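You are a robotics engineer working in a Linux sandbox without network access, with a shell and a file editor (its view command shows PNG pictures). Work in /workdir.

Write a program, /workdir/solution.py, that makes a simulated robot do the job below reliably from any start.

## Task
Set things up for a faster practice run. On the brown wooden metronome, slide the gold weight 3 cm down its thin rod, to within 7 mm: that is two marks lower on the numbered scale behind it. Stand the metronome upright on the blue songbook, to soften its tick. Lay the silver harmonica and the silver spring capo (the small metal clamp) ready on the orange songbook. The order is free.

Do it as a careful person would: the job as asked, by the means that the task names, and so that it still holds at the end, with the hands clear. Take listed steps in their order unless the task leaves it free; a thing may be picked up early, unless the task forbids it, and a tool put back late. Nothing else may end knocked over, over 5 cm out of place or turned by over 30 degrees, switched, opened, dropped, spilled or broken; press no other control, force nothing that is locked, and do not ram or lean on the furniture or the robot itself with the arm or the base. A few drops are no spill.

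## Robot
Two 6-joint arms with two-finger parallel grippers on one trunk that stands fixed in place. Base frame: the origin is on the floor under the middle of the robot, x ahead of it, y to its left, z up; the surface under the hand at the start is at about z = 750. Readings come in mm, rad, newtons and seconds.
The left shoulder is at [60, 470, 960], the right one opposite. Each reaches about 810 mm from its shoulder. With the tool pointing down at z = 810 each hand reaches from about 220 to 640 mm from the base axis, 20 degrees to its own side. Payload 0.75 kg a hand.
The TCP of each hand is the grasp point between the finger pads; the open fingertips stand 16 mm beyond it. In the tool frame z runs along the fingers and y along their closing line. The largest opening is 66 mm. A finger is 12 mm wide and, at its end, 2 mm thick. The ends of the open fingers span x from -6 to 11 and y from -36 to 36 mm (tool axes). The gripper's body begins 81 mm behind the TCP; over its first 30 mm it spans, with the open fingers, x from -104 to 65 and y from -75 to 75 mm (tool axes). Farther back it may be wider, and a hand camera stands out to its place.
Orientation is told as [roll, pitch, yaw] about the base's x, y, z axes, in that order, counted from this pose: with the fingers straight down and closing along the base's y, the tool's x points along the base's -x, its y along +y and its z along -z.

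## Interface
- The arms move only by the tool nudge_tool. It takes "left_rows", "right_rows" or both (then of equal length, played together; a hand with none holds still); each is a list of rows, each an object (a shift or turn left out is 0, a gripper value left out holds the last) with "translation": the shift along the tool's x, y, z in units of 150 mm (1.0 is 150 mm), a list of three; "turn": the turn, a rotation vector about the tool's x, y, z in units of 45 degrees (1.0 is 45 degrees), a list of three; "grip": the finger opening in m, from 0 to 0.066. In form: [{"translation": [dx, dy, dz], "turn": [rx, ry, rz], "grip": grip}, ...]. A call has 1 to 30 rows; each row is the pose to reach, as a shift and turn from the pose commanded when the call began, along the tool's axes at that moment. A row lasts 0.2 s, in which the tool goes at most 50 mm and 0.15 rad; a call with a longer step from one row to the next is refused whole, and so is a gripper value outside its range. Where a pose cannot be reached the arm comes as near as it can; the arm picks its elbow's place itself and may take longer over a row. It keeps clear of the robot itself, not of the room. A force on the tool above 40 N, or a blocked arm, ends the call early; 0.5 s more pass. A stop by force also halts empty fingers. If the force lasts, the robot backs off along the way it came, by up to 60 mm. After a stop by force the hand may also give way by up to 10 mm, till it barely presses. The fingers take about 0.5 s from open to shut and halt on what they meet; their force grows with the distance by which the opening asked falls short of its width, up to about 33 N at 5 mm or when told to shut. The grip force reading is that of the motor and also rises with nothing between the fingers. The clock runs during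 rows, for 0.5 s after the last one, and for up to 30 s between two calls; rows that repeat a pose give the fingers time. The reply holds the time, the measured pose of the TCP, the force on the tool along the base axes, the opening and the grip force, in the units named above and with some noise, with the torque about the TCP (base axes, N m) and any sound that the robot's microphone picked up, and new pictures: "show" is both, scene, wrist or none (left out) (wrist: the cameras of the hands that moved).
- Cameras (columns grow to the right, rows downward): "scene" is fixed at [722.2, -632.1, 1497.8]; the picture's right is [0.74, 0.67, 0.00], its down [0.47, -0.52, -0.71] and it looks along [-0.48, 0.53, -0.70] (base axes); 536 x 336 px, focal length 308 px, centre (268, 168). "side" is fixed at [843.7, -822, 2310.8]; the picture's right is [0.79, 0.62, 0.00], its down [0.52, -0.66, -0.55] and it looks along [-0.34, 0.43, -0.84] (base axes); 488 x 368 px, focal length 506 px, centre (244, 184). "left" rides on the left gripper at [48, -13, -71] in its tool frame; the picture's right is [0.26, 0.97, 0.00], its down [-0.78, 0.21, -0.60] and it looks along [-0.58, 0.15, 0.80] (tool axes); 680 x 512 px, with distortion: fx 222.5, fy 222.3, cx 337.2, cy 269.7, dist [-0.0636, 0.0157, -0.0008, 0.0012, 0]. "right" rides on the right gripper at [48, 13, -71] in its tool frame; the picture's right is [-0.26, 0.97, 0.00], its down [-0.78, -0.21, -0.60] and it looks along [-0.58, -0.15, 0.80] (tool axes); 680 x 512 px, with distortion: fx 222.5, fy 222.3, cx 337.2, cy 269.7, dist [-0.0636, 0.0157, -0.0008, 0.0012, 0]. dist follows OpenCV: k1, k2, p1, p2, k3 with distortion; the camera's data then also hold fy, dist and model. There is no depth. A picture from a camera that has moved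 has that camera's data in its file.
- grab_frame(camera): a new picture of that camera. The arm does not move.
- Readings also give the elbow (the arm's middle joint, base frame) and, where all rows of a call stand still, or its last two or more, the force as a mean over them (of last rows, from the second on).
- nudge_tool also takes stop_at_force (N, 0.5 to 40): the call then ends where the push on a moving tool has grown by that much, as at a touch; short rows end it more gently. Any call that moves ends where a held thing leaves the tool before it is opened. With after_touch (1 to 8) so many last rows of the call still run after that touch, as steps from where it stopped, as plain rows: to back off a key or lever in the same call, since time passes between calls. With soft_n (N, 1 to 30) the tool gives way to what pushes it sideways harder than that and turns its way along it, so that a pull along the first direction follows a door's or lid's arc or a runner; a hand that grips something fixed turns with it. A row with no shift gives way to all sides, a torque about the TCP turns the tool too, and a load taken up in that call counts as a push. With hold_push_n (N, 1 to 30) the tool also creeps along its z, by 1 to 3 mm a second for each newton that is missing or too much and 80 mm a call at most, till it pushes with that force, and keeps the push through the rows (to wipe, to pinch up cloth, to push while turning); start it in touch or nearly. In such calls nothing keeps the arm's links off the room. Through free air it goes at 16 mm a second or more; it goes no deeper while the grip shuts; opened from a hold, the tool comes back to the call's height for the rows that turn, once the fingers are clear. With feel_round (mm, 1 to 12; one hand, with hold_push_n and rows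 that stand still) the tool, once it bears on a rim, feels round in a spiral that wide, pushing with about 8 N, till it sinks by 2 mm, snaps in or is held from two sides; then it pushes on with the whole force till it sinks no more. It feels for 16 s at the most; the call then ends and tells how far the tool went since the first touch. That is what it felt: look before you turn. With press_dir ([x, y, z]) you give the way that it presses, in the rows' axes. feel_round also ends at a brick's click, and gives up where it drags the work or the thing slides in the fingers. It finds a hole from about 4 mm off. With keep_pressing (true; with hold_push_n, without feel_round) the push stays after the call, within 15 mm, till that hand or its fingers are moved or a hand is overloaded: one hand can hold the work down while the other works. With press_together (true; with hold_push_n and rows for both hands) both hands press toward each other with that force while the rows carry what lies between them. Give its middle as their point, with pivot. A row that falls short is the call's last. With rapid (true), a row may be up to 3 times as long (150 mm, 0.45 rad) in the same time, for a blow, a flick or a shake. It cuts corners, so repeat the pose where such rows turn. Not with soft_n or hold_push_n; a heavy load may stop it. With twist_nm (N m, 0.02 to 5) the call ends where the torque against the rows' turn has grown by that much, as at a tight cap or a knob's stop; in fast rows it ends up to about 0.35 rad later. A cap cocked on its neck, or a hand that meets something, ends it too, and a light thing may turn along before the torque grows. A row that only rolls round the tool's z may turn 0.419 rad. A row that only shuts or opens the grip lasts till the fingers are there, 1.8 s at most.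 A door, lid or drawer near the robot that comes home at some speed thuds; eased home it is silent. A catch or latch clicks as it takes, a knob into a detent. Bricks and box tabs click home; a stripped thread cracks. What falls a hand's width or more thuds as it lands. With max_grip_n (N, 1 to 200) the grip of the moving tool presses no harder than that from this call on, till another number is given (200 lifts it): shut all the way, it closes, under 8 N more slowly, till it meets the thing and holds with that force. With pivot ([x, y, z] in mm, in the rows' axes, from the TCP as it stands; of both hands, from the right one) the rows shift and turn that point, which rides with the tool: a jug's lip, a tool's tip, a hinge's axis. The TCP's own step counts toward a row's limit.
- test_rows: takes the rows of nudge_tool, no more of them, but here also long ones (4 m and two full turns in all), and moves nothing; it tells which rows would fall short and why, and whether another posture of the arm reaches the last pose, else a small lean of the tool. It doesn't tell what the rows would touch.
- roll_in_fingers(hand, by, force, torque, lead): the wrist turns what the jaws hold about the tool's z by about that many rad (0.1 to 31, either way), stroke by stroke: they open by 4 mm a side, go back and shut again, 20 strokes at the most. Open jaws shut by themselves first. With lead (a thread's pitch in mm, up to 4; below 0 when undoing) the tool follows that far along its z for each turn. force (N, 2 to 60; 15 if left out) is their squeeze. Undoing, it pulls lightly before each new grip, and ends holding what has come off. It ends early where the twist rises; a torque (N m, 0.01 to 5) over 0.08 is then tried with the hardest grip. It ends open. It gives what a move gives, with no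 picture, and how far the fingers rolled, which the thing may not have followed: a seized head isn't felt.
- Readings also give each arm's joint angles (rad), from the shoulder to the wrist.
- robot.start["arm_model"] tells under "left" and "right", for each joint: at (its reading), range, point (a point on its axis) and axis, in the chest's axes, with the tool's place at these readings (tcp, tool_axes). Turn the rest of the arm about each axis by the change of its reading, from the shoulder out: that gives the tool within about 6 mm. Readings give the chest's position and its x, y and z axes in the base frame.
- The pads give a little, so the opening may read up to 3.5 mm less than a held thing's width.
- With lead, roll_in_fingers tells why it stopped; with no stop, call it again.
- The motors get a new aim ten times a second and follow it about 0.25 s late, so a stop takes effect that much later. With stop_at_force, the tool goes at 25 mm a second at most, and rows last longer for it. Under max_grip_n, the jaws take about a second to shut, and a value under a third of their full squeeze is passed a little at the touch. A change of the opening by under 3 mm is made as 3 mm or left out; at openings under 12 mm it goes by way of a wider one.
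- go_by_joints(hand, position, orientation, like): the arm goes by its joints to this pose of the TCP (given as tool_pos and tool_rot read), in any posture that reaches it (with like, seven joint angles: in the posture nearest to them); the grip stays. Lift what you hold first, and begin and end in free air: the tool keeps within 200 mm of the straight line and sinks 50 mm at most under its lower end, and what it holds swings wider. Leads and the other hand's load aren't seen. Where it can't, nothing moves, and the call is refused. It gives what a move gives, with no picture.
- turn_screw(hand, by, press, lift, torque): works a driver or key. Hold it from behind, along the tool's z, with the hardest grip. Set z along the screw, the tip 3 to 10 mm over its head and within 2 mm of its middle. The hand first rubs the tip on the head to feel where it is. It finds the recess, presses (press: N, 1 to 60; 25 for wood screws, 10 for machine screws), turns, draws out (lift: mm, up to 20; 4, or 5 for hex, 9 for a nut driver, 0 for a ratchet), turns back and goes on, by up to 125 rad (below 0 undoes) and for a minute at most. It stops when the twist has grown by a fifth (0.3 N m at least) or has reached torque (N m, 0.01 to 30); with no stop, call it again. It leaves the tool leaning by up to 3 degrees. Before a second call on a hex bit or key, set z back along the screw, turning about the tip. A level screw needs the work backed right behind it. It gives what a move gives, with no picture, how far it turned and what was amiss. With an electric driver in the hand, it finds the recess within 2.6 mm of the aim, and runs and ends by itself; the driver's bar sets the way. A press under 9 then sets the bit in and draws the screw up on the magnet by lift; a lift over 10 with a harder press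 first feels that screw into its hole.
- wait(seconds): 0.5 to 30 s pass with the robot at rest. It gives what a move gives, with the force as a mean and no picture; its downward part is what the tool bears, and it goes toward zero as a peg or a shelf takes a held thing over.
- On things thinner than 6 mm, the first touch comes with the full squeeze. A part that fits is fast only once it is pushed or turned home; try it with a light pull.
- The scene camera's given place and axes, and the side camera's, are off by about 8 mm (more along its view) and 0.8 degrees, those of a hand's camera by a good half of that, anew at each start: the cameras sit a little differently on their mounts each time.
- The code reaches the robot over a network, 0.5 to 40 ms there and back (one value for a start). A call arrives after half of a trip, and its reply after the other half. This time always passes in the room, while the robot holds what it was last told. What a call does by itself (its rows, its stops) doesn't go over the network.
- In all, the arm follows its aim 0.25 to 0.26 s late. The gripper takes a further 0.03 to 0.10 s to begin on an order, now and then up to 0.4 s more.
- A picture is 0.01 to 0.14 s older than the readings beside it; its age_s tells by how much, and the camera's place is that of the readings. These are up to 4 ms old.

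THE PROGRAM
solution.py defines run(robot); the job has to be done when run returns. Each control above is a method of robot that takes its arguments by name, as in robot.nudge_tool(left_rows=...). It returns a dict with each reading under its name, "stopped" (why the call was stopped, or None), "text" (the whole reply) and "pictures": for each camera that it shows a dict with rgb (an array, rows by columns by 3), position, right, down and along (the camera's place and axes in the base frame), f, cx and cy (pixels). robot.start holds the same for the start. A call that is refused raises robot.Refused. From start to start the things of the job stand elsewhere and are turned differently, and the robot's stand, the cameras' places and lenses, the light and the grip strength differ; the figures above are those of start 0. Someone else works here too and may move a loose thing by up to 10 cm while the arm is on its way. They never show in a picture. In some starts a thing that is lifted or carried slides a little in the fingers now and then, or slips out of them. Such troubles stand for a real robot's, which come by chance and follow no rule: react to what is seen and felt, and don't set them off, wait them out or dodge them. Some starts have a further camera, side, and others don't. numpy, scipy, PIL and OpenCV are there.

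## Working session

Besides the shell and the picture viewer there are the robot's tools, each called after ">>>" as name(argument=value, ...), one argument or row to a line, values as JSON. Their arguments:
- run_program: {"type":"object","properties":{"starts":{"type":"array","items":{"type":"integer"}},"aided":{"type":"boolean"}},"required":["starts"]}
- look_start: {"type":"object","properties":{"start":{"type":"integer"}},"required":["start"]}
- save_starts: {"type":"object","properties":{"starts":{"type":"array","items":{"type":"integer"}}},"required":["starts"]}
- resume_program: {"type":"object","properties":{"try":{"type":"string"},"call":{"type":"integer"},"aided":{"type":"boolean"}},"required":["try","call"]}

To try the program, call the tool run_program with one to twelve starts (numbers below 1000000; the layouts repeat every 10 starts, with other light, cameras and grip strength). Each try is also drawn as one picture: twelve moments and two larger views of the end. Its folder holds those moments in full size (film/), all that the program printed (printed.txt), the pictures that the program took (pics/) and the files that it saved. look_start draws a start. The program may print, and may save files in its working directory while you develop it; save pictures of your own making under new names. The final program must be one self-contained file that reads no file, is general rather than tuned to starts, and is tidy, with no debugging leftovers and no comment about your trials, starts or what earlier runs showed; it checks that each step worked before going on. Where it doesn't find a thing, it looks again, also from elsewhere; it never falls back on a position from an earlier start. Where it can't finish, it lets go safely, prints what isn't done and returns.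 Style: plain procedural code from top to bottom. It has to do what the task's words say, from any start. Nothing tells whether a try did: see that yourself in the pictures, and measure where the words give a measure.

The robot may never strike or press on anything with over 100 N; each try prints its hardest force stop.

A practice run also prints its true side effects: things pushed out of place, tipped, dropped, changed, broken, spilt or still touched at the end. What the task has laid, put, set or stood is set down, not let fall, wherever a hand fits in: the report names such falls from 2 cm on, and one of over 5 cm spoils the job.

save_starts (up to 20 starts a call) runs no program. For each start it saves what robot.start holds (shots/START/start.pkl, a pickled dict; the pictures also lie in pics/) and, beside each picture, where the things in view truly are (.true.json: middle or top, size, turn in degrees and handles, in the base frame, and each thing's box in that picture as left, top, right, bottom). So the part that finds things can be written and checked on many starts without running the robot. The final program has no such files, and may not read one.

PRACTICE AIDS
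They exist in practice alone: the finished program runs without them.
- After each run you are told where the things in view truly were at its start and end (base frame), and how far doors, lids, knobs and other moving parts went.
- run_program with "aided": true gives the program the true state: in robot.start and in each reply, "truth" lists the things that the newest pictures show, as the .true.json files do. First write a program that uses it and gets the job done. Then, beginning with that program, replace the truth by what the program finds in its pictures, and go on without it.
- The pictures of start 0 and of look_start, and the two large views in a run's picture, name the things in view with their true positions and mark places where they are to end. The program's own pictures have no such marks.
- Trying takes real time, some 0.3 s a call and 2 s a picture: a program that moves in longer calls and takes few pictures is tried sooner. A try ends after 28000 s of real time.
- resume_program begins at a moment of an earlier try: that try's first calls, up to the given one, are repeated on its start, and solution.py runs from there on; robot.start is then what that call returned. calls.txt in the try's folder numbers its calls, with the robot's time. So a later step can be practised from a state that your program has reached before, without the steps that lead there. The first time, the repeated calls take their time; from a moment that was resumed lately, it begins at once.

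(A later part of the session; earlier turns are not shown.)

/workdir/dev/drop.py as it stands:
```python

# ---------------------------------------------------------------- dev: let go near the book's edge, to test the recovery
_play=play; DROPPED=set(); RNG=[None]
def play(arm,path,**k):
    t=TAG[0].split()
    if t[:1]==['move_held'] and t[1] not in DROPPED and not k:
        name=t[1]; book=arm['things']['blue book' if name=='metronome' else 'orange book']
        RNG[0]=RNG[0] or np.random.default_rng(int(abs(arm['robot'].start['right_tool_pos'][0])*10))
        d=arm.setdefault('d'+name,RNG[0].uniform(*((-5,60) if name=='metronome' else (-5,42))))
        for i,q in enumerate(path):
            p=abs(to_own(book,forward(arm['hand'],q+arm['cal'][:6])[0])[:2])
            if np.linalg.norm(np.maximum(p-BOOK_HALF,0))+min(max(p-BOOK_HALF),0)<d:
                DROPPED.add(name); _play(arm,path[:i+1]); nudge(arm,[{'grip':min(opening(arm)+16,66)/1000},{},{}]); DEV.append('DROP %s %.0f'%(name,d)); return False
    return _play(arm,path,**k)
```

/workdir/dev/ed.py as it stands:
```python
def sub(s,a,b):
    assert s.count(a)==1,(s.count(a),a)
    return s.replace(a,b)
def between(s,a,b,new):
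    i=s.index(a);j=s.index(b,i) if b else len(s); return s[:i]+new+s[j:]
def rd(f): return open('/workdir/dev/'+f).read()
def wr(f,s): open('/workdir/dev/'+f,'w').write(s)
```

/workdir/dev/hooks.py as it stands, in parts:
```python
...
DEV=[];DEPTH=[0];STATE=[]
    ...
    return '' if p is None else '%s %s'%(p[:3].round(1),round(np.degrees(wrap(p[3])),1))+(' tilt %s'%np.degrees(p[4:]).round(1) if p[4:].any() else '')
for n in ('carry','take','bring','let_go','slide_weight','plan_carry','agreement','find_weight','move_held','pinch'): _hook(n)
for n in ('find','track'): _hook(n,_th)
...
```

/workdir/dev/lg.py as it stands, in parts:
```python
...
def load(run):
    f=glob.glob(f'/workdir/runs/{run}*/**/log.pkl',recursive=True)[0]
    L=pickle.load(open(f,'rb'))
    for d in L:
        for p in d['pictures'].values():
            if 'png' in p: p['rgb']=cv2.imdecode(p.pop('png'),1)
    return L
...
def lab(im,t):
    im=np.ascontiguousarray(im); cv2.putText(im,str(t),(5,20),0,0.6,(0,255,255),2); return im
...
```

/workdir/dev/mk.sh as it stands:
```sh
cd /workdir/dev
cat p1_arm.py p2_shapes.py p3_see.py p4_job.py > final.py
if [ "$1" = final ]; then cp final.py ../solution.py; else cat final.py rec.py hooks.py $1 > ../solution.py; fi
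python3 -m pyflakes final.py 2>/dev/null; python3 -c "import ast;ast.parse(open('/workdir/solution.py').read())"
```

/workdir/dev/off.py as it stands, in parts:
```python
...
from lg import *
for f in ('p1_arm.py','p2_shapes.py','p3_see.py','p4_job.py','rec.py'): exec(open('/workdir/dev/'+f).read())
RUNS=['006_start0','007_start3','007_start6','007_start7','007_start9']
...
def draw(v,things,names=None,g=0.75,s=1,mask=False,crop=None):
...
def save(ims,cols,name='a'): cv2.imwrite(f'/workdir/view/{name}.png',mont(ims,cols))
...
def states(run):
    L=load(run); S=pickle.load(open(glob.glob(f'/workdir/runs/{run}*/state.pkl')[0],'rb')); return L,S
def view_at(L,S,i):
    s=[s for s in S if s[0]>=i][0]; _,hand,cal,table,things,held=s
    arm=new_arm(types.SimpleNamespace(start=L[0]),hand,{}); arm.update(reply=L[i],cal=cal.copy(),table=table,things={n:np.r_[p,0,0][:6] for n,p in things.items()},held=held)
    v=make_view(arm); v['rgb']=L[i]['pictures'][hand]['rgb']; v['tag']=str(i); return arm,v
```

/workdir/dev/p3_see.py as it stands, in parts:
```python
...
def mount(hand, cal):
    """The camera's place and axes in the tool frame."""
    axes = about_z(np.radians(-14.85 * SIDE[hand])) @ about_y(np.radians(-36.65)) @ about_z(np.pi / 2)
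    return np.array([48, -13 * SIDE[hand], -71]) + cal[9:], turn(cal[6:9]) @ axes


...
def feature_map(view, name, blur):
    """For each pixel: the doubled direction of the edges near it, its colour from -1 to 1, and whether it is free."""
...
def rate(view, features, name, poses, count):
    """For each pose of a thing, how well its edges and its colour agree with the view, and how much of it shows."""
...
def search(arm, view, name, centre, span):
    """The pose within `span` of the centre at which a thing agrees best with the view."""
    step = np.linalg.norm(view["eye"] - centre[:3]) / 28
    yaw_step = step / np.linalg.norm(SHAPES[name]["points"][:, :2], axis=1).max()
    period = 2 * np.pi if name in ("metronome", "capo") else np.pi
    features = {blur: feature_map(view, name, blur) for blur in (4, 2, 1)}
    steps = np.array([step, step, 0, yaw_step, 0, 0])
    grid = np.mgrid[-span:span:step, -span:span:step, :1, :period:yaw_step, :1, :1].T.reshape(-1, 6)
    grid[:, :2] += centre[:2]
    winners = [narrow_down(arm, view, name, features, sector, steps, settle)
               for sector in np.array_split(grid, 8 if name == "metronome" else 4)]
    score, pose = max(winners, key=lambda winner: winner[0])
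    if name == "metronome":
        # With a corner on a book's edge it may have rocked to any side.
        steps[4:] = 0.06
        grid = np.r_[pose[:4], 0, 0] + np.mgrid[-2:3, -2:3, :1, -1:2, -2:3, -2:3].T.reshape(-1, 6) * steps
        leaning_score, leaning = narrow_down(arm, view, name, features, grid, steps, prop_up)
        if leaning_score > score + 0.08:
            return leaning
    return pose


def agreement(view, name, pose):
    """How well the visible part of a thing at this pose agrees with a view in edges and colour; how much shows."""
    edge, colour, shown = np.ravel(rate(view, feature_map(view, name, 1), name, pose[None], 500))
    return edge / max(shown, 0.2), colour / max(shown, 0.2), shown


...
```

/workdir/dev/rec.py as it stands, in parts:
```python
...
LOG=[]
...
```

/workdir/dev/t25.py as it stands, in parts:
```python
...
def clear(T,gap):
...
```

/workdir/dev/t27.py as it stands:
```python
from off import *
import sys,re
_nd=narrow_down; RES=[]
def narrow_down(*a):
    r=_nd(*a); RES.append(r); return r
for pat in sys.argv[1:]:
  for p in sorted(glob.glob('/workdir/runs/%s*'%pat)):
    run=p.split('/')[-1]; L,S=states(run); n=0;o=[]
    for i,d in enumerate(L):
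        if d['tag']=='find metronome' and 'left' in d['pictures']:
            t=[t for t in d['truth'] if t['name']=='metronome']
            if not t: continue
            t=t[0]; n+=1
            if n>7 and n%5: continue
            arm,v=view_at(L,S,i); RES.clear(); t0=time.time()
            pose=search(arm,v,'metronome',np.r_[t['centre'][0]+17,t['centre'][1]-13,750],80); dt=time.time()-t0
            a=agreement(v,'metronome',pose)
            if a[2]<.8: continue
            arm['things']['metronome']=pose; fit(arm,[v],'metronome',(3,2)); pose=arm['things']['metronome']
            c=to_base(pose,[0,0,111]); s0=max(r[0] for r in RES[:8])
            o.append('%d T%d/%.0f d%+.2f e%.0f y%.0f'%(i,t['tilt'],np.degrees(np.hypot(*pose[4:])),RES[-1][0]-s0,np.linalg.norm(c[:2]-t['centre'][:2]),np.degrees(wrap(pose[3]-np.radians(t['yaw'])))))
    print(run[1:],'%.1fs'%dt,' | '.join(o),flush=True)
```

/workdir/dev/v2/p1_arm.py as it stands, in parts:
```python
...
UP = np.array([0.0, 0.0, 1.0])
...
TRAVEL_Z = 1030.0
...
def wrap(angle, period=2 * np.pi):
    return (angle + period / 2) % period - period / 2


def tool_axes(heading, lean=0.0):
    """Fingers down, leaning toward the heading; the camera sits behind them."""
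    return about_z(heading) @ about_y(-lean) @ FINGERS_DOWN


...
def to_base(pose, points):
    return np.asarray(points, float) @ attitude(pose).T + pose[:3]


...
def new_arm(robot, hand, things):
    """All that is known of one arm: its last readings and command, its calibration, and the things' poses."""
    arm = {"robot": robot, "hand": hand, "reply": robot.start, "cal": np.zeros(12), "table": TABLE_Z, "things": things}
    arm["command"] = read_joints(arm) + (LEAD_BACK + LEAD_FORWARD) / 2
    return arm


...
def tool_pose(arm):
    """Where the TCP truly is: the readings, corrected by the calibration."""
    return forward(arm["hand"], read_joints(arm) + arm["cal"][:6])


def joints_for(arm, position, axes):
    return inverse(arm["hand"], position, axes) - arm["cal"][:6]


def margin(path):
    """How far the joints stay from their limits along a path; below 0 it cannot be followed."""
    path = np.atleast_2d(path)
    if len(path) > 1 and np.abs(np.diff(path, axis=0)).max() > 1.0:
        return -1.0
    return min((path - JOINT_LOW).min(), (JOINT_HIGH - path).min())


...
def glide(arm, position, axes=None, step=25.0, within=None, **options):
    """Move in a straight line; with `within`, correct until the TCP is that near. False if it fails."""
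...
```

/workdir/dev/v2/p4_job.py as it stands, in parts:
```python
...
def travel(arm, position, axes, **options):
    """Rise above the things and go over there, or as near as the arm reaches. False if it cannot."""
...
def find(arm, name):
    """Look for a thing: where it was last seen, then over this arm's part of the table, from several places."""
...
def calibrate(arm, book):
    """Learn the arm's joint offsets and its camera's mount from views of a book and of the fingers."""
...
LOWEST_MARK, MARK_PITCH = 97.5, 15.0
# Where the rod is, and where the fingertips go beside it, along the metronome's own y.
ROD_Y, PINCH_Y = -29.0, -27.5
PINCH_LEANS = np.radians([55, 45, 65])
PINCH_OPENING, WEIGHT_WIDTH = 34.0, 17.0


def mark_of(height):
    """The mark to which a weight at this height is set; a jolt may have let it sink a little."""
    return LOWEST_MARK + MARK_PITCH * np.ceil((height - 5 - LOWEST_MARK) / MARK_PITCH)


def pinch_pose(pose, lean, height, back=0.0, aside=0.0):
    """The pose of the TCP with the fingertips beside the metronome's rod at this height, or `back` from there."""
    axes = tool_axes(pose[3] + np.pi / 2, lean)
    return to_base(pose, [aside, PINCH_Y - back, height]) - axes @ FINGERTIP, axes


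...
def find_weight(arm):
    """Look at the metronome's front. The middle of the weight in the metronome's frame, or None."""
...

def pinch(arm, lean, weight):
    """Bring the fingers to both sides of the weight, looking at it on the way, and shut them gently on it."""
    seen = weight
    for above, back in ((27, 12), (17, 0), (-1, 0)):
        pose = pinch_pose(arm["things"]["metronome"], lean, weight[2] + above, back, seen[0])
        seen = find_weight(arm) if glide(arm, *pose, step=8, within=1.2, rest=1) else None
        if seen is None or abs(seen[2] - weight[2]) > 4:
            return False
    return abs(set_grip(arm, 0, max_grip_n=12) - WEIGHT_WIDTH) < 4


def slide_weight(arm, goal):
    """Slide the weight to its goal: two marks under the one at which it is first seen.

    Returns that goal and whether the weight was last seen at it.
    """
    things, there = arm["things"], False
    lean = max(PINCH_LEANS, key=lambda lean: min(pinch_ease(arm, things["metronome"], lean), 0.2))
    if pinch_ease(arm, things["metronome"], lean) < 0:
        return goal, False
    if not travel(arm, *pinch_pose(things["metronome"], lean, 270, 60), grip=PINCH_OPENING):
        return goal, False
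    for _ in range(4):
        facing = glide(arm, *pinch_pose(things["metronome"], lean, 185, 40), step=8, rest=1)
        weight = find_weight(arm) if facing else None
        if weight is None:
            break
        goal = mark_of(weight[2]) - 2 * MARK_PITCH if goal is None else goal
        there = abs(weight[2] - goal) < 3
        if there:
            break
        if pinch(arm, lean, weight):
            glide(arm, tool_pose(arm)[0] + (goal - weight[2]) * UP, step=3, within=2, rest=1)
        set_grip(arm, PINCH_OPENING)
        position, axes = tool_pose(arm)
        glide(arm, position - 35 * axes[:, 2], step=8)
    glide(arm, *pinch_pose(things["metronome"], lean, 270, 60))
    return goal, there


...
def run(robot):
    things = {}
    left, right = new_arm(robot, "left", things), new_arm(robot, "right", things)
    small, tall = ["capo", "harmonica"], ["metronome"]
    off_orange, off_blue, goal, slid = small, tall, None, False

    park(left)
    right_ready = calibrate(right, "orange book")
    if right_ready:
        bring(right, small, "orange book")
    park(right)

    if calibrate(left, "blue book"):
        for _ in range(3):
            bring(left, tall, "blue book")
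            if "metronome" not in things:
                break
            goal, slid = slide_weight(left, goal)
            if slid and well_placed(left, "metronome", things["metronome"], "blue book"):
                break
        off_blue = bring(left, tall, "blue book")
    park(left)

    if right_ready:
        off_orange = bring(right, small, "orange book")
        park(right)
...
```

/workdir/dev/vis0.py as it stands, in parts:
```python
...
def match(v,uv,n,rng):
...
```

```bash
cd /workdir/dev; sed -i 's/^for pat in sys.argv/import off; off.narrow_down=narrow_down\nfor pat in sys.argv/' t27.py
(timeout 550 python3 t27.py 014_start5922 011 > o1.txt 2>&1 &  timeout 550 python3 t27.py 012 014_start685 > o2.txt 2>&1; wait); cat o1.txt o2.txt
```

```text
14_start5922 3.3s 118 T0/0 d+0.01 e7 y-1 | 141 T0/0 d+0.00 e9 y-0 | 162 T7/8 d+0.23 e9 y-0 | 171 T7/7 d+0.19 e10 y-1 | 182 T7/7 d+0.20 e9 y-0 | 194 T7/7 d+0.16 e9 y-0 | 205 T7/7 d+0.20 e9 y-0 | 235 T7/7 d+0.19 e9 y-0 | 283 T7/7 d+0.17 e10 y-1 | 336 T7/7 d+0.21 e9 y-0 | 380 T7/7 d+0.18 e10 y-1
11_start0 4.7s 166 T0/0 d+0.01 e11 y-2 | 189 T6/6 d+0.01 e14 y-2 | 216 T0/0 d+0.02 e17 y-0 | 247 T0/0 d+0.01 e17 y-1
11_start1 4.9s 167 T0/0 d+0.03 e17 y-2 | 189 T7/7 d+0.02 e18 y-3 | 211 T0/0 d-0.03 e20 y-2 | 237 T0/0 d-0.02 e20 y-2
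11_start3 4.5s 170 T0/0 d+0.01 e3 y-1 | 192 T7/7 d+0.00 e4 y-1 | 218 T0/0 d-0.01 e2 y-0 | 248 T0/0 d-0.03 e3 y-1
11_start4 4.6s 165 T0/0 d+0.35 e4 y-1 | 187 T6/7 d-0.00 e3 y-1 | 212 T0/0 d+0.04 e2 y-1 | 238 T0/0 d+0.06 e3 y0
11_start7 4.3s 162 T0/0 d+0.01 e9 y-2 | 185 T6/6 d-0.01 e8 y-2 | 212 T0/1 d+0.16 e9 y-5 | 242 T0/2 d+0.12 e10 y-6
12_start20 5.0s 115 T0/0 d+0.01 e11 y-3 | 144 T0/0 d-0.06 e17 y-1 | 173 T0/0 d+0.04 e16 y-0
12_start21 4.0s 110 T0/0 d+0.00 e16 y-2 | 136 T0/0 d-0.00 e20 y-2 | 158 T0/0 d-0.01 e20 y-2
12_start22 4.4s 126 T0/0 d+0.01 e7 y-0 | 152 T0/0 d+0.00 e10 y-1 | 178 T0/0 d+0.01 e10 y-1
12_start23 4.4s 138 T0/0 d+0.00 e3 y-0 | 165 T0/0 d-0.05 e2 y-0 | 191 T0/0 d-0.01 e2 y-0
12_start24 5.0s 141 T0/0 d+0.07 e2 y0 | 169 T0/0 d-0.06 e3 y-1 | 198 T0/0 d+0.06 e3 y1
12_start25 3.3s 115 T0/0 d+0.00 e13 y1 | 142 T0/0 d-0.09 e15 y2 | 166 T0/0 d+0.02 e15 y1
12_start26 4.2s 119 T0/0 d+0.00 e7 y-1 | 144 T0/0 d-0.07 e5 y-1 | 166 T0/0 d-0.10 e5 y-1
12_start27 4.9s 113 T0/0 d+0.00 e8 y-1 | 141 T0/1 d+0.12 e9 y-5 | 168 T0/2 d+0.09 e8 y-3
12_start28 3.7s 116 T0/0 d+0.01 e8 y-0 | 142 T0/1 d+0.10 e10 y-1 | 169 T0/1 d+0.09 e11 y-1
12_start29 3.6s 132 T0/0 d+0.02 e4 y1 | 158 T0/0 d-0.04 e3 y1 | 187 T0/2 d+0.12 e2 y1
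14_start685 4.0s 117 T0/0 d+0.01 e12 y1 | 138 T0/0 d+0.02 e13 y0 | 166 T0/0 d-0.08 e15 y1 | 193 T0/0 d-0.01 e16 y0
```

```bash
cd /workdir/dev; cat > t28.py <<'E'
from off import *
import off
_nd=narrow_down; RES=[]
def nd(*a):
    r=_nd(*a); RES.append(r); return r
off.narrow_down=nd
np.set_printoptions(precision=2,suppress=True,linewidth=200)
ims=[]
for run,i in (('011_start4',165),('011_start7',212),('012_start27',141)):
    L,S=states(run); t=[t for t in L[i]['truth'] if t['name']=='metronome'][0]
    arm,v=view_at(L,S,i); RES.clear(); print(t['centre'],t['yaw'],arm['things']['metronome'])
    search(arm,v,'metronome',np.r_[t['centre'][0]+17,t['centre'][1]-13,750],80)
    for r in (max(RES[:8],key=lambda r:r[0]),RES[-1]):
        print(round(r[0],2),r[1][:3],np.degrees(r[1][3:])); ims.append(draw(v,{'metronome':r[1]},s=1.5,crop=330))
save(ims[::2]+ims[1::2],3)
E
python3 t28.py
```

```text
[363.0, 262.0, 861.0] -85.0 [362.64 258.18 750.07   4.77   0.     0.  ]
0.89 [364.2  258.88 750.07] [273.77   0.     0.  ]
1.24 [358.37 263.55 751.44] [274.63   0.57  -0.86]
[397.0, 86.0, 873.0] -64.0 [399.35  77.26 761.55   5.05   0.     0.  ]
1.13 [399.72  77.16 761.55] [289.21   0.     0.  ]
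1.28 [396.26  76.01 751.23] [291.78  -0.29  -1.15]
[398.0, 86.0, 873.0] -65.0 [398.73  79.03 761.52   5.1    0.     0.  ]
1.1 [399.22  79.   761.52] [293.62   0.     0.  ]
1.21 [398.07  74.42 752.01] [290.21  -0.86  -1.43]
```

View /workdir/view/a.png

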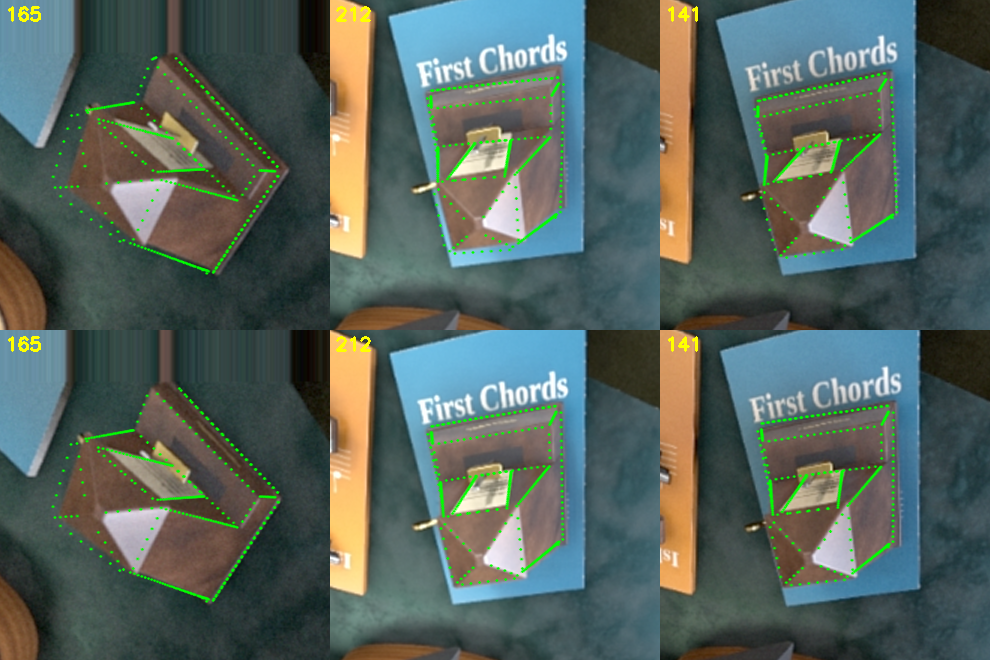

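```bash
cd /workdir/dev; python3 - <<'E'
from ed import *
s=rd('p3_see.py')
s=sub(s,'''        # With a corner on a book's edge it may have rocked to any side.
''','''        # With a corner on a book's edge it may have rocked to any side, by 3 degrees or more.
''')
s=sub(s,'''        if leaning_score > score + 0.08:
''','''        if leaning_score > score + 0.08 and np.hypot(*leaning[4:]) > np.radians(3):
''')
wr('p3_see.py',s)
s=rd('p4_job.py')
s=between(s,'def mark_of(','def pinch_pose(','''def mark_of(weight):
    """The height of the mark nearest to the weight."""
    return weight[2] - wrap(weight[2] - LOWEST_MARK, MARK_PITCH)


''')
s=sub(s,'''ROD_Y, PINCH_Y = -29.0, -27.5
''','''ROD_Y, PINCH_Y = -29.0, -27.5
# Ways to look at the scale from above: the heading, counted from straight at it, and the lean.
SCALE_LOOKS = np.radians([(0, 15), (30, 15), (-30, 15), (0, 3), (30, 3), (-30, 3), (55, 5), (-55, 5)])
''')
s=sub(s,'''def pinch(arm, lean, weight):''','''def scale_pose(arm, aside, lean):
    """The pose of the TCP, above the things, from which the camera sees the scale between the open fingers."""
    pose = arm["things"]["metronome"]
    axes = tool_axes(pose[3] + np.pi / 2 + aside, lean)
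    sight = axes @ mount(arm["hand"], arm["cal"])[0]
    target = to_base(pose, [0, ROD_Y, 135])
    return target + sight * (TRAVEL_Z - target[2]) / sight[2], axes


def read_mark(arm):
    """The mark at which the weight stands, looked for from one side after another, or None."""
    seen = find(arm, "metronome")
    for aside, lean in SCALE_LOOKS:
        if seen and margin(joints_for(arm, *scale_pose(arm, aside, lean))) > 0.03:
            weight = find_weight(arm) if travel(arm, *scale_pose(arm, aside, lean), grip=66, rest=1) else None
            if weight is not None:
                return mark_of(weight)
            seen = find(arm, "metronome")
    return None


def pinch(arm, lean, weight):''')
s=between(s,'def slide_weight(','''    things, there =''','''def slide_weight(arm, mark):
    """Slide the weight to two marks under the given one or, if that is None, under the one at which it is found.

    Returns that mark and whether the weight was last seen two marks under it.
    """
''')
s=s.replace('return goal, False','return mark, False').replace('return goal, there','return mark, there')
s=sub(s,'''        goal = mark_of(weight[2]) - 2 * MARK_PITCH if goal is None else goal
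        there = abs(weight[2] - goal) < 3
''','''        mark = mark_of(weight) if mark is None else mark
        way = mark - 2 * MARK_PITCH - weight[2]
        there = abs(way) < 3
''')
s=sub(s,'''tool_pose(arm)[0] + (goal - weight[2]) * UP''','''tool_pose(arm)[0] + way * UP''')
s=sub(s,'''    off_orange, off_blue, goal, slid = small, tall, None, False
''','''    off_orange, off_blue, slid = small, tall, False
''')
s=sub(s,'''    if calibrate(left, "blue book"):
''','''    if calibrate(left, "blue book"):
        mark = read_mark(left)  # before carrying, for a jolt can shift the weight
''')
s=sub(s,'goal, slid = slide_weight(left, goal)','mark, slid = slide_weight(left, mark)')
wr('p4_job.py',s)
s=rd('hooks.py'); s=sub(s,"'move_held','pinch')","'move_held','pinch','read_mark')"); wr('hooks.py',s)
E
cat > t29.py <<'E'
from off import *
L=pickle.load(open('/workdir/runs/012_start20/log.pkl','rb')); st=types.SimpleNamespace(start=L[0])
def ok(x,y,yaw):
    arm=new_arm(st,'left',{'metronome':np.r_[x,y,750,np.radians(yaw),0,0]})
    return [k for k,(a,l) in enumerate(SCALE_LOOKS) if margin(joints_for(arm,*scale_pose(arm,a,l)))>.03]
for m in [(356,350,-69),(386,251,-81),(457,391,99),(330,299,106),(363,262,-85),(506,409,-88),(475,277,-90),(451,299,-121),(355,366,-91),(397,328,-106)]: print(m,ok(*m))
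for x,y in [(330,250),(330,410),(420,330),(510,250),(510,410)]: print(x,y,[len(ok(x,y,a)) for a in range(-180,180,15)])
E
python3 t29.py
```

```text
(356, 350, -69) [0, 1, 2, 3, 4, 5, 6, 7]
(386, 251, -81) [0, 1, 2, 3, 4, 5, 6, 7]
(457, 391, 99) [4, 6]
(330, 299, 106) [0, 1, 3, 4, 6]
(363, 262, -85) [0, 1, 2, 3, 4, 5, 6, 7]
(506, 409, -88) [0, 1, 2, 3, 4, 5, 6, 7]
(475, 277, -90) [0, 1, 2, 3, 4, 5, 6, 7]
(451, 299, -121) [0, 1, 2, 3, 4, 5, 6, 7]
(355, 366, -91) [0, 1, 2, 3, 4, 5, 6, 7]
(397, 328, -106) [0, 1, 2, 3, 4, 5, 6, 7]
330 250 [8, 8, 8, 8, 8, 8, 8, 8, 8, 8, 7, 6, 5, 5, 4, 4, 4, 5, 5, 5, 6, 8, 8, 8]
330 410 [8, 8, 8, 8, 8, 8, 8, 8, 8, 8, 8, 8, 8, 7, 6, 6, 6, 6, 6, 5, 6, 5, 7, 8]
420 330 [8, 8, 8, 8, 8, 8, 8, 8, 8, 8, 7, 7, 5, 5, 3, 3, 4, 2, 2, 4, 4, 6, 7, 8]
510 250 [7, 8, 8, 8, 8, 8, 8, 7, 6, 5, 3, 3, 1, 0, 0, 0, 0, 0, 0, 1, 2, 3, 4, 6]
510 410 [6, 8, 8, 8, 8, 8, 8, 8, 8, 8, 6, 5, 4, 3, 1, 1, 0, 0, 0, 1, 2, 3, 4, 6]
```

```bash
cd /workdir/dev; python3 - <<'E'
from ed import *
s=rd('p4_job.py')
s=sub(s,'''SCALE_LOOKS = np.radians([(0, 15), (30, 15), (-30, 15), (0, 3), (30, 3), (-30, 3), (55, 5), (-55, 5)])''',
'''SCALE_LOOKS = np.radians([(0, 15), (30, 15), (-30, 15), (0, 3), (30, 3), (-30, 3),
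                          (55, 5), (-55, 5), (70, 5), (-70, 5), (70, -5), (-70, -5)])''')
wr('p4_job.py',s)
s=rd('drop.py')
s=s.replace("RNG[0].uniform(*((-5,60) if name=='metronome' else (-5,42)))","RNG[0].uniform(*((45,75) if name=='metronome' else (-5,42)))")
s+='''
_rm=read_mark
def read_mark(arm):
    r=_rm(arm)
    for a,l in SCALE_LOOKS:
        if 'metronome' in arm['things'] and margin(joints_for(arm,*scale_pose(arm,a,l)))>.03 and travel(arm,*scale_pose(arm,a,l),grip=66,rest=1):
            DEV.append('SCALE %d %d %d %s'%(len(LOG),round(np.degrees(a)),round(np.degrees(l)),find_weight(arm)))
    return r
_pinch=pinch; OVER=[]
def pinch(arm,lean,weight):
    r=_pinch(arm,lean,weight)
    if r and not OVER:
        OVER.append(1); glide(arm,tool_pose(arm)[0]-13*UP,step=3,within=2,rest=1)
    return r
'''
wr('drop2.py',s)
E
python3 t29.py | tail -3; sh mk.sh drop2.py
```

```text
420 330 [12, 12, 12, 12, 12, 12, 12, 12, 12, 12, 11, 9, 7, 8, 7, 7, 8, 6, 6, 7, 7, 8, 9, 12]
510 250 [10, 11, 12, 12, 12, 12, 11, 10, 8, 7, 5, 5, 3, 2, 0, 0, 0, 1, 2, 3, 4, 5, 6, 8]
510 410 [9, 11, 12, 12, 12, 12, 12, 12, 12, 11, 9, 8, 6, 5, 4, 4, 3, 2, 2, 3, 4, 5, 6, 8]
```

>>> run_program(
  starts=[5922,33,685,47],
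  aided=true,
)

```text
start 5922: the program ran to its end; ended at 592 s after 286 calls; force stops 0; side effects: none; picture: runs/015_start5922/film.png
truly, at the start (base frame, mm): harmonica middle [543.0, -265.0, 760.0], turned -127.0 degrees; songbook middle [455.0, -120.0, 756.0], turned 87.0 degrees; metronome weight middle [486.0, 396.0, 893.0], slid to -0.0 (shut -45.0, open 15.0); metronome middle [457.0, 391.0, 861.0], turned 99.0 degrees; songbook middle [502.0, 129.0, 756.0], turned 101.0 degrees; ukulele capo middle [384.0, -279.0, 755.0], turned 101.0 degrees; metronome pendulum middle [486.0, 396.0, 779.0], turned to -0.0 degrees (shut -32.0, open 32.0); capo lever middle [372.0, -253.0, 755.0], turned to 0.0 degrees (shut 0.0, open -24.0); metronome winding key middle [438.0, 459.0, 800.0], turned to 0.0 degrees (shut 0.0, open 2880.0); instrument cleaner spray trigger middle [744.0, 560.0, 930.0], turned to -0.0 degrees (shut 0.0, open 20.0); spruce ukulele a string middle [723.0, -97.0, 816.0], slid to 0.0 (shut 0.0, open 3.0); instrument cleaner spray middle [750.0, 530.0, 862.0], turned -78.0 degrees; spruce ukulele e string middle [734.0, -97.0, 816.0], slid to 0.0 (shut 0.0, open 3.0); spruce ukulele c string middle [745.0, -97.0, 816.0], slid to 0.0 (shut 0.0, open 3.0)
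truly, at the end (base frame, mm): harmonica middle [496.0, -123.0, 772.0], turned -93.0 degrees; songbook middle [455.0, -120.0, 756.0], turned 87.0 degrees; metronome weight middle [497.0, 159.0, 876.0], slid to -28.4 (shut -45.0, open 15.0); metronome middle [503.0, 130.0, 873.0], turned -170.0 degrees; songbook middle [502.0, 129.0, 756.0], turned 101.0 degrees; ukulele capo middle [410.0, -132.0, 767.0], turned 86.0 degrees
truly, parts that move: metronome weight slides from -45 (shut) to 15 (open) mm: -0 at the start, -43.1 to -0 on the way, -28.4 at the end; metronome pendulum turns from -32 (shut) to 32 (open) degrees: -0 at the start, -4.3 to 1.3 on the way, 0.9 at the end; capo lever turns from 0 (shut) to -24 (open) degrees: 0 at the start, 0 to 0 on the way, 0 at the end; metronome winding key turns from 0 (shut) to 2880 (open) degrees: 0 at the start, 0 to 0 on the way, 0 at the end; instrument cleaner spray trigger turns from 0 (shut) to 20 (open) degrees: -0 at the start, -0 to -0 on the way, -0 at the end; spruce ukulele a string slides from 0 (shut) to 3 (open) mm: 0 at the start, 0 to 0 on the way, 0 at the end; spruce ukulele e string slides from 0 (shut) to 3 (open) mm: 0 at the start, 0 to 0 on the way, 0 at the end; spruce ukulele c string slides from 0 (shut) to 3 (open) mm: 0 at the start, 0 to 0 on the way, 0 at the end
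Done.

start 33: the program ran to its end; ended at 736 s after 336 calls; force stops 0; side effects: none; picture: runs/015_start33/film.png
truly, at the start (base frame, mm): harmonica middle [395.0, -390.0, 760.0], turned 94.0 degrees; songbook middle [356.0, -142.0, 756.0], turned -99.0 degrees; metronome weight middle [358.0, 307.0, 893.0], slid to -0.0 (shut -45.0, open 15.0); metronome middle [330.0, 299.0, 861.0], turned 106.0 degrees; songbook middle [384.0, 42.0, 756.0], turned -91.0 degrees; ukulele capo middle [304.0, -424.0, 755.0], turned 54.0 degrees; metronome pendulum middle [358.0, 307.0, 779.0], turned to -0.0 degrees (shut -32.0, open 32.0); metronome winding key middle [303.0, 364.0, 800.0], turned to 0.0 degrees (shut 0.0, open 2880.0); capo lever middle [314.0, -398.0, 755.0], turned to 0.0 degrees (shut 0.0, open -24.0); spruce ukulele a string middle [623.0, -147.0, 816.0], slid to 0.0 (shut 0.0, open 3.0); spruce ukulele e string middle [634.0, -147.0, 816.0], slid to 0.0 (shut 0.0, open 3.0); spruce ukulele c string middle [645.0, -147.0, 816.0], slid to 0.0 (shut 0.0, open 3.0); spruce ukulele g string middle [656.0, -147.0, 816.0], slid to 0.0 (shut 0.0, open 3.0); spruce ukulele middle [640.0, -139.0, 787.0], turned 180.0 degrees; spruce ukulele a string tuning peg middle [598.0, -377.0, 774.0], turned to 0.0 degrees (shut 0.0, open 360.0); instrument cleaner spray trigger middle [644.0, 510.0, 930.0], turned to -0.0 degrees (shut 0.0, open 20.0)
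truly, at the end (base frame, mm): harmonica middle [395.0, -148.0, 772.0], turned 81.0 degrees; songbook middle [356.0, -142.0, 756.0], turned -99.0 degrees; metronome weight middle [383.0, 69.0, 876.0], slid to -28.3 (shut -45.0, open 15.0); metronome middle [384.0, 40.0, 873.0], turned 179.0 degrees; songbook middle [384.0, 42.0, 756.0], turned -91.0 degrees; ukulele capo middle [310.0, -152.0, 767.0], turned 80.0 degrees; instrument cleaner spray middle [650.0, 480.0, 862.0], turned -78.0 degrees; spruce ukulele a string tuning peg middle [598.0, -377.0, 774.0], turned to 0.0 degrees (shut 0.0, open 360.0); spruce ukulele e string tuning peg middle [598.0, -411.0, 765.0], turned to 0.0 degrees (shut 0.0, open 360.0); capo lever middle [308.0, -123.0, 767.0], turned to 0.0 degrees (shut 0.0, open -24.0)
truly, parts that move: metronome weight slides from -45 (shut) to 15 (open) mm: -0 at the start, -43.7 to -0 on the way, -28.3 at the end; metronome pendulum turns from -32 (shut) to 32 (open) degrees: -0 at the start, -3.9 to 1 on the way, 1 at the end; metronome winding key turns from 0 (shut) to 2880 (open) degrees: 0 at the start, 0 to 0 on the way, 0 at the end; capo lever turns from 0 (shut) to -24 (open) degrees: 0 at the start, 0 to 0 on the way, 0 at the end; spruce ukulele a string slides from 0 (shut) to 3 (open) mm: 0 at the start, 0 to 0 on the way, 0 at the end; spruce ukulele e string slides from 0 (shut) to 3 (open) mm: 0 at the start, 0 to 0 on the way, 0 at the end; spruce ukulele c string slides from 0 (shut) to 3 (open) mm: 0 at the start, 0 to 0 on the way, 0 at the end; spruce ukulele g string slides from 0 (shut) to 3 (open) mm: 0 at the start, 0 to 0 on the way, 0 at the end
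Done.

start 685: the program ran to its end; ended at 675 s after 328 calls; force stops 0; side effects: none; picture: runs/015_start685/film.png
truly, at the start (base frame, mm): harmonica middle [448.0, -348.0, 760.0], turned -160.0 degrees; songbook middle [390.0, -76.0, 756.0], turned -105.0 degrees; metronome weight middle [477.0, 408.0, 893.0], slid to -0.0 (shut -45.0, open 15.0); metronome middle [506.0, 409.0, 861.0], turned -88.0 degrees; songbook middle [406.0, 114.0, 756.0], turned 90.0 degrees; ukulele capo middle [417.0, -249.0, 755.0], turned 37.0 degrees; metronome winding key middle [517.0, 339.0, 800.0], turned to 0.0 degrees (shut 0.0, open 2880.0); metronome pendulum middle [477.0, 408.0, 779.0], turned to -0.0 degrees (shut -32.0, open 32.0); capo lever middle [435.0, -228.0, 755.0], turned to 0.0 degrees (shut 0.0, open -24.0); spruce ukulele a string middle [673.0, -47.0, 816.0], slid to 0.0 (shut 0.0, open 3.0); spruce ukulele e string middle [684.0, -47.0, 816.0], slid to 0.0 (shut 0.0, open 3.0); spruce ukulele c string middle [695.0, -47.0, 816.0], slid to 0.0 (shut 0.0, open 3.0); spruce ukulele g string middle [706.0, -47.0, 816.0], slid to 0.0 (shut 0.0, open 3.0); spruce ukulele middle [690.0, -39.0, 787.0], turned 180.0 degrees; spruce ukulele a string tuning peg middle [648.0, -277.0, 774.0], turned to 0.0 degrees (shut 0.0, open 360.0); instrument cleaner spray middle [700.0, 580.0, 862.0], turned -78.0 degrees
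truly, at the end (base frame, mm): harmonica middle [431.0, -87.0, 772.0], turned -104.0 degrees; songbook middle [390.0, -76.0, 756.0], turned -105.0 degrees; metronome weight middle [374.0, 114.0, 877.0], slid to -27.9 (shut -45.0, open 15.0); metronome middle [403.0, 113.0, 873.0], turned -89.0 degrees; songbook middle [406.0, 114.0, 756.0], turned 90.0 degrees; ukulele capo middle [346.0, -82.0, 767.0], turned 73.0 degrees; metronome pendulum middle [374.0, 113.0, 791.0], turned to -0.7 degrees (shut -32.0, open 32.0)
truly, parts that move: metronome weight slides from -45 (shut) to 15 (open) mm: -0 at the start, -45 to -0 on the way, -27.9 at the end; metronome winding key turns from 0 (shut) to 2880 (open) degrees: 0 at the start, 0 to 0 on the way, 0 at the end; metronome pendulum turns from -32 (shut) to 32 (open) degrees: -0 at the start, -2 to 1.1 on the way, -0.7 at the end; capo lever turns from 0 (shut) to -24 (open) degrees: 0 at the start, 0 to 0 on the way, 0 at the end; spruce ukulele a string slides from 0 (shut) to 3 (open) mm: 0 at the start, 0 to 0 on the way, 0 at the end; spruce ukulele e string slides from 0 (shut) to 3 (open) mm: 0 at the start, 0 to 0 on the way, 0 at the end; spruce ukulele c string slides from 0 (shut) to 3 (open) mm: 0 at the start, 0 to 0 on the way, 0 at the end; spruce ukulele g string slides from 0 (shut) to 3 (open) mm: 0 at the start, 0 to 0 on the way, 0 at the end
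Done.

start 47: the program ran to its end; ended at 745 s after 340 calls; force stops 0; side effects: none; picture: runs/015_start47/film.png
truly, at the start (base frame, mm): harmonica middle [364.0, -372.0, 760.0], turned 38.0 degrees; songbook middle [440.0, -120.0, 756.0], turned -90.0 degrees; metronome weight middle [426.0, 314.0, 893.0], slid to -0.0 (shut -45.0, open 15.0); metronome middle [451.0, 300.0, 861.0], turned -121.0 degrees; songbook middle [397.0, 87.0, 756.0], turned 115.0 degrees; ukulele capo middle [346.0, -270.0, 755.0], turned -80.0 degrees; metronome winding key middle [423.0, 235.0, 800.0], turned to 0.0 degrees (shut 0.0, open 2880.0); capo lever middle [357.0, -296.0, 755.0], turned to 0.0 degrees (shut 0.0, open -24.0); metronome pendulum middle [426.0, 314.0, 779.0], turned to -0.0 degrees (shut -32.0, open 32.0); spruce ukulele a string middle [673.0, -97.0, 816.0], slid to 0.0 (shut 0.0, open 3.0); spruce ukulele e string middle [684.0, -97.0, 816.0], slid to 0.0 (shut 0.0, open 3.0); spruce ukulele c string middle [695.0, -97.0, 816.0], slid to 0.0 (shut 0.0, open 3.0); spruce ukulele g string middle [706.0, -97.0, 816.0], slid to 0.0 (shut 0.0, open 3.0); spruce ukulele middle [690.0, -89.0, 787.0], turned 180.0 degrees
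truly, at the end (base frame, mm): harmonica middle [477.0, -120.0, 772.0], turned 90.0 degrees; songbook middle [436.0, -121.0, 756.0], turned -90.0 degrees; metronome weight middle [362.0, 70.0, 875.0], slid to -29.6 (shut -45.0, open 15.0); metronome middle [388.0, 82.0, 873.0], turned -64.0 degrees; songbook middle [397.0, 87.0, 756.0], turned 115.0 degrees; ukulele capo middle [399.0, -134.0, 767.0], turned 88.0 degrees
truly, parts that move: metronome weight slides from -45 (shut) to 15 (open) mm: -0 at the start, -45 to -0 on the way, -29.6 at the end; metronome winding key turns from 0 (shut) to 2880 (open) degrees: 0 at the start, 0 to 0 on the way, 0 at the end; capo lever turns from 0 (shut) to -24 (open) degrees: 0 at the start, 0 to 0 on the way, 0 at the end; metronome pendulum turns from -32 (shut) to 32 (open) degrees: -0 at the start, -1.9 to 1.5 on the way, -0.4 at the end; spruce ukulele a string slides from 0 (shut) to 3 (open) mm: 0 at the start, 0 to 0 on the way, 0 at the end; spruce ukulele e string slides from 0 (shut) to 3 (open) mm: 0 at the start, 0 to 0 on the way, 0 at the end; spruce ukulele c string slides from 0 (shut) to 3 (open) mm: 0 at the start, 0 to 0 on the way, 0 at the end; spruce ukulele g string slides from 0 (shut) to 3 (open) mm: 0 at the start, 0 to 0 on the way, 0 at the end
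Done.
```

```bash
cd /workdir/dev; python3 an.py 015; for d in /workdir/runs/015*; do echo $d; grep -h "SCALE\|read_mark\|DROP met" $d/dev.txt | tr -s ' ' | tr '\n' '|'; grep -h "^ \[.*find_weight" $d/dev.txt | tail -4 | tr -s ' ' | tr '\n' '|'; echo; done
```

```text
015_start33 337 Done. | cap h-4..30 end-2 tilt12 F13 ; har h0..38 end0 tilt8 F11 ; met h0..34 end0 tilt5 F13 | grips 26.2/24 27.8/23 25.3/24 27.2/24 26.2/23 49.0/24 48.0/23 17.9/11 16.6/11 Fz [5, 8, 5, 6, 8, 6, 9] minedge 0.48 | 50:glide  195:find_weight  201:find_weight  209:find_weight  222:find_weight  228:find_weight  STOP51 slip
015_start47 341 Done. | cap h1..33 end-2 tilt9 F6 ; har h0..35 end0 tilt8 F13 ; met h0..30 end0 tilt8 F17 | grips 26.2/32 27.0/32 26.4/33 27.0/33 47.5/32 48.1/33 17.9/10 18.1/9 Fz [6, 7, 8, 4, 3, 0] minedge 0.66 | 160:find_weight  164:find_weight  168:find_weight  172:find_weight  176:find_weight  180:find_weight  184:find_weight  188:find_weight  192:find_weight  196:find_weight  200:find_weight  206:find_weight  208:find_weight  210:find_weight  212:find_weight  214:find_weight  216:find_weight  218:find_weight  220:find_weight  223:find_weight  226:find_weight  229:find_weight  STOP252slip
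015_start685 329 Done. | cap h10..35 end-2 tilt3 F9 ; har h0..39 end0 tilt10 F11 ; met h0..39 end0 tilt2 F10 | grips 24.8/21 27.2/20 25.2/21 27.2/20 27.2/20 49.5/20 48.2/20 17.8/12 17.8/12 Fz [8, 3, 3, 5, 1, 6, 1] minedge 0.58 | 72:glide  204:find_weight  209:find_weight  215:find_weight  218:find_weight  STOP73 slip
015_start5922 287 Done. | cap h10..36 end-3 tilt2 F12 ; har h12..42 end0 tilt1 F11 ; met h0..41 end0 tilt5 F0 | grips 26.4/30 27.0/30 26.4/29 27.0/30 50.1/29 49.5/30 18.0/10 17.7/11 Fz [9, 4, 8, 1, 6, 8] minedge 0.5 |
/workdir/runs/015_start33
[186] read_mark -> 142.50 |SCALE 210 0 15 None|SCALE 212 30 15 [ -0.5 -29. 142. ]|SCALE 214 0 3 [ 0. -29. 143.]|SCALE 216 30 3 [ -0.5 -29. 142. ]|SCALE 218 55 5 [ -0.5 -29. 142.5]|SCALE 220 70 5 [ -2.5 -29. 152.5]|SCALE 223 -70 5 None|SCALE 226 70 -5 [ 5.5 -29. 165. ]|SCALE 229 -70 -5 None|DROP metronome 61| [207] find_weight -> [ 0. -29. 143.] | [285] find_weight -> [ 0. -29. 133.] | [301] find_weight -> [ 0. -29. 98.] | [321] find_weight -> [ 1.5 -29. 113.5] |
/workdir/runs/015_start47
[156] read_mark -> 142.50 |SCALE 207 0 15 None|SCALE 209 30 15 None|SCALE 211 -30 15 None|SCALE 213 0 3 None|SCALE 215 30 3 None|SCALE 217 -30 3 None|SCALE 219 55 5 None|SCALE 221 -55 5 None|SCALE 224 70 5 None|SCALE 227 -70 5 None|SCALE 230 70 -5 None|SCALE 233 -70 -5 [ -2. -29. 148.]|DROP metronome 73| [204] find_weight -> [ -1.5 -29. 147.5] | [287] find_weight -> [ 0.5 -29. 139.5] | [305] find_weight -> [ -1. -29. 99.] | [326] find_weight -> [ -1. -29. 112.5] |
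/workdir/runs/015_start5922
[162] read_mark -> 142.50 |SCALE 170 30 3 [ 0. -29. 143.5]|SCALE 172 55 5 [ 0.5 -29. 143.5]|SCALE 174 70 5 [ 3.5 -29. 158.5]|SCALE 176 70 -5 [ 8.5 -29. 170. ]|SCALE 179 -70 -5 [ 0. -29. 144.5]|DROP metronome 70| [167] find_weight -> [ -0.5 -29. 142. ] | [235] find_weight -> [ 0.5 -29. 132.5] | [255] find_weight -> [ -1. -29. 99.5] | [271] find_weight -> [ 1.5 -29. 114. ] |
/workdir/runs/015_start685
[184] read_mark -> 142.50 |SCALE 193 0 15 [ -0.5 -29. 142.5]|SCALE 195 30 15 [ -0.5 -29. 142. ]|SCALE 197 -30 15 [ 0.5 -29. 143. ]|SCALE 199 0 3 [ -0.5 -29. 142.5]|SCALE 201 30 3 [ -0.5 -29. 142.5]|SCALE 203 -30 3 [ 0.5 -29. 142.5]|SCALE 205 55 5 None|SCALE 207 -55 5 [ 0.5 -29. 142.5]|SCALE 210 70 5 None|SCALE 213 -70 5 [ 0. -29. 142.5]|SCALE 216 70 -5 None|SCALE 219 -70 -5 None|DROP metronome 67| [190] find_weight -> [ 0. -29. 143.5] | [276] find_weight -> [ -0.5 -29. 121.5] | [296] find_weight -> [ 0.5 -29. 97. ] | [314] find_weight -> [ -1. -29. 114.] |
```

```bash
cd /workdir/dev; cat > t30.py <<'E'
from off import *
import re,sys
def cases(pat):
    for p in sorted(glob.glob('/workdir/runs/%s*'%pat)):
        run=p.split('/')[-1]; L,S=states(run)
        for l in open(p+'/dev.txt'):
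            m=re.match(r'SCALE (\d+) (-?\d+) (-?\d+)',l)
            if m: yield run,int(m[1])-1,int(m[2]),int(m[3]),*view_at(L,S,int(m[1])-1)
def score(arm,view,xs=14):
    pose=arm['things']['metronome']
    own = np.mgrid[-xs:xs+.1:0.5, ROD_Y:ROD_Y + 1, 85:175:0.5].reshape(3, -1).T
    poses = np.c_[to_base(pose, own), np.tile(pose[3:], (len(own), 1))]
    edge, colour, _ = rate(view, feature_map(view, "weight", 1), "weight", poses, 100)
    b = np.argmax(edge + 0.7 * colour); return own[b],edge[b],colour[b],poses[b]
if __name__=='__main__':
    ims=[]
    for run,i,a,l,arm,v in cases('015'):
        o,e,c,p=score(arm,v); ag=agreement(v,'metronome',arm['things']['metronome'])
        print(run[9:],i,a,l,'m%.2f'%ag[0],o[[0,2]],'%.2f %.2f'%(e,c),end=' | ')
        if (run[9:],a,l) in [('33',0,15),('33',70,5),('47',0,15),('47',30,3),('47',-55,5),('5922',70,5),('5922',30,3),('685',55,5)]:
            v['tag']='%s %d %d'%(run[9:],a,l); im=draw(v,{'weight':p},s=3,crop=320,g=1); ims.append(lab(im,v['tag']))
    save(ims,4)
E
python3 t30.py
```

```text
Traceback (most recent call last):
  File "/workdir/dev/t30.py", line 17, in <module>
    for run,i,a,l,arm,v in cases('015'):
                           ~~~~~^^^^^^^
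  File "/workdir/dev/t30.py", line 8, in cases
    if m: yield run,int(m[1])-1,int(m[2]),int(m[3]),*view_at(L,S,int(m[1])-1)
                                                     ~~~~~~~^^^^^^^^^^^^^^^^^
  File "/workdir/dev/off.py", line 34, in view_at
    v=make_view(arm); v['rgb']=L[i]['pictures'][hand]['rgb']; v['tag']=str(i); return arm,v
  File "<string>", line 13, in make_view
KeyError: 'left'
```

View /workdir/view/a.png

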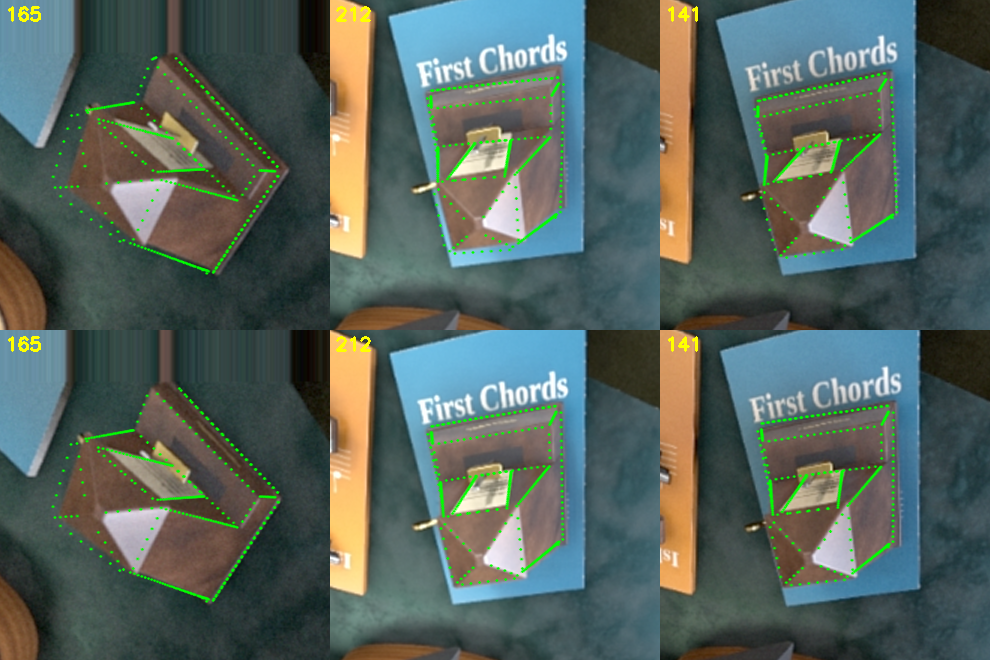

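```bash
cd /workdir/dev; sed -i 's/int(m\[1\])-1/int(m[1])/g' t30.py; python3 t30.py
```

```text
33 210 0 15 m0.83 [  0.5 142.5] 0.39 0.70 | 33 212 30 15 m0.81 [ -0.5 142.5] 0.43 0.68 | 33 214 0 3 m0.83 [  0.5 143.5] 0.47 0.74 | 33 216 30 3 m0.82 [ -0.5 142.5] 0.47 0.68 | 33 218 55 5 m0.82 [  0.  143.5] 0.55 0.74 | 33 220 70 5 m0.77 [ -2.5 152.5] 0.57 0.68 | 33 223 -70 5 m0.88 [  1.  140.5] 0.46 0.23 | 33 226 70 -5 m0.76 [  7.5 174.5] 0.61 0.61 | 33 229 -70 -5 m0.86 [  1.  141.5] 0.45 0.40 | 47 207 0 15 m0.80 [  0.5 143.5] 0.35 0.62 | 47 209 30 15 m0.76 [ -0.5 143.5] 0.31 0.59 | 47 211 -30 15 m0.79 [  0.5 143. ] 0.28 0.62 | 47 213 0 3 m0.82 [ -0.5 144.5] 0.32 0.62 | 47 215 30 3 m0.82 [ -0.5 144. ] 0.33 0.60 | 47 217 -30 3 m0.76 [ -0.5 144. ] 0.38 0.64 | 47 219 55 5 m0.77 [  1.5 143.5] 0.56 0.30 | 47 221 -55 5 m0.83 [  0.5 142. ] 0.38 0.62 | 47 224 70 5 m0.71 [ -2.5 174.5] 0.40 0.43 | 47 227 -70 5 m0.82 [  0.  143.5] 0.42 0.65 | 47 230 70 -5 m0.71 [ -9.  174.5] 0.25 0.78 | 47 233 -70 -5 m0.80 [ -1.  146.5] 0.53 0.70 | 5922 170 30 3 m0.80 [  0. 144.] 0.39 0.84 | 5922 172 55 5 m0.77 [  0. 143.] 0.56 0.86 | 5922 174 70 5 m0.71 [  0.5 155. ] 0.51 0.72 | 5922 176 70 -5 m0.76 [  7.  167.5] 0.52 0.93 | 5922 179 -70 -5 m0.79 [  0.  144.5] 0.44 0.73 | 685 193 0 15 m0.77 [ -0.5 143. ] 0.37 0.76 | 685 195 30 15 m0.79 [ -0.5 142. ] 0.38 0.72 | 685 197 -30 15 m0.86 [  0.5 143. ] 0.34 0.76 | 685 199 0 3 m0.78 [  0.  142.5] 0.46 0.81 | 685 201 30 3 m0.78 [  0. 143.] 0.44 0.75 | 685 203 -30 3 m0.80 [  0.5 142.5] 0.39 0.85 | 685 205 55 5 m0.80 [ -0.5 139.5] 0.53 0.54 | 685 207 -55 5 m0.84 [  0.5 142.5] 0.32 0.81 | 685 210 70 5 m0.76 [ 14. 135.] 0.50 0.28 | 685 213 -70 5 m0.83 [  1.  141.5] 0.34 0.76 | 685 216 70 -5 m0.80 [ 12.  174.5] 0.57 0.24 | 685 219 -70 -5 m0.82 [  0.5 141.5] 0.42 0.66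 | 
```

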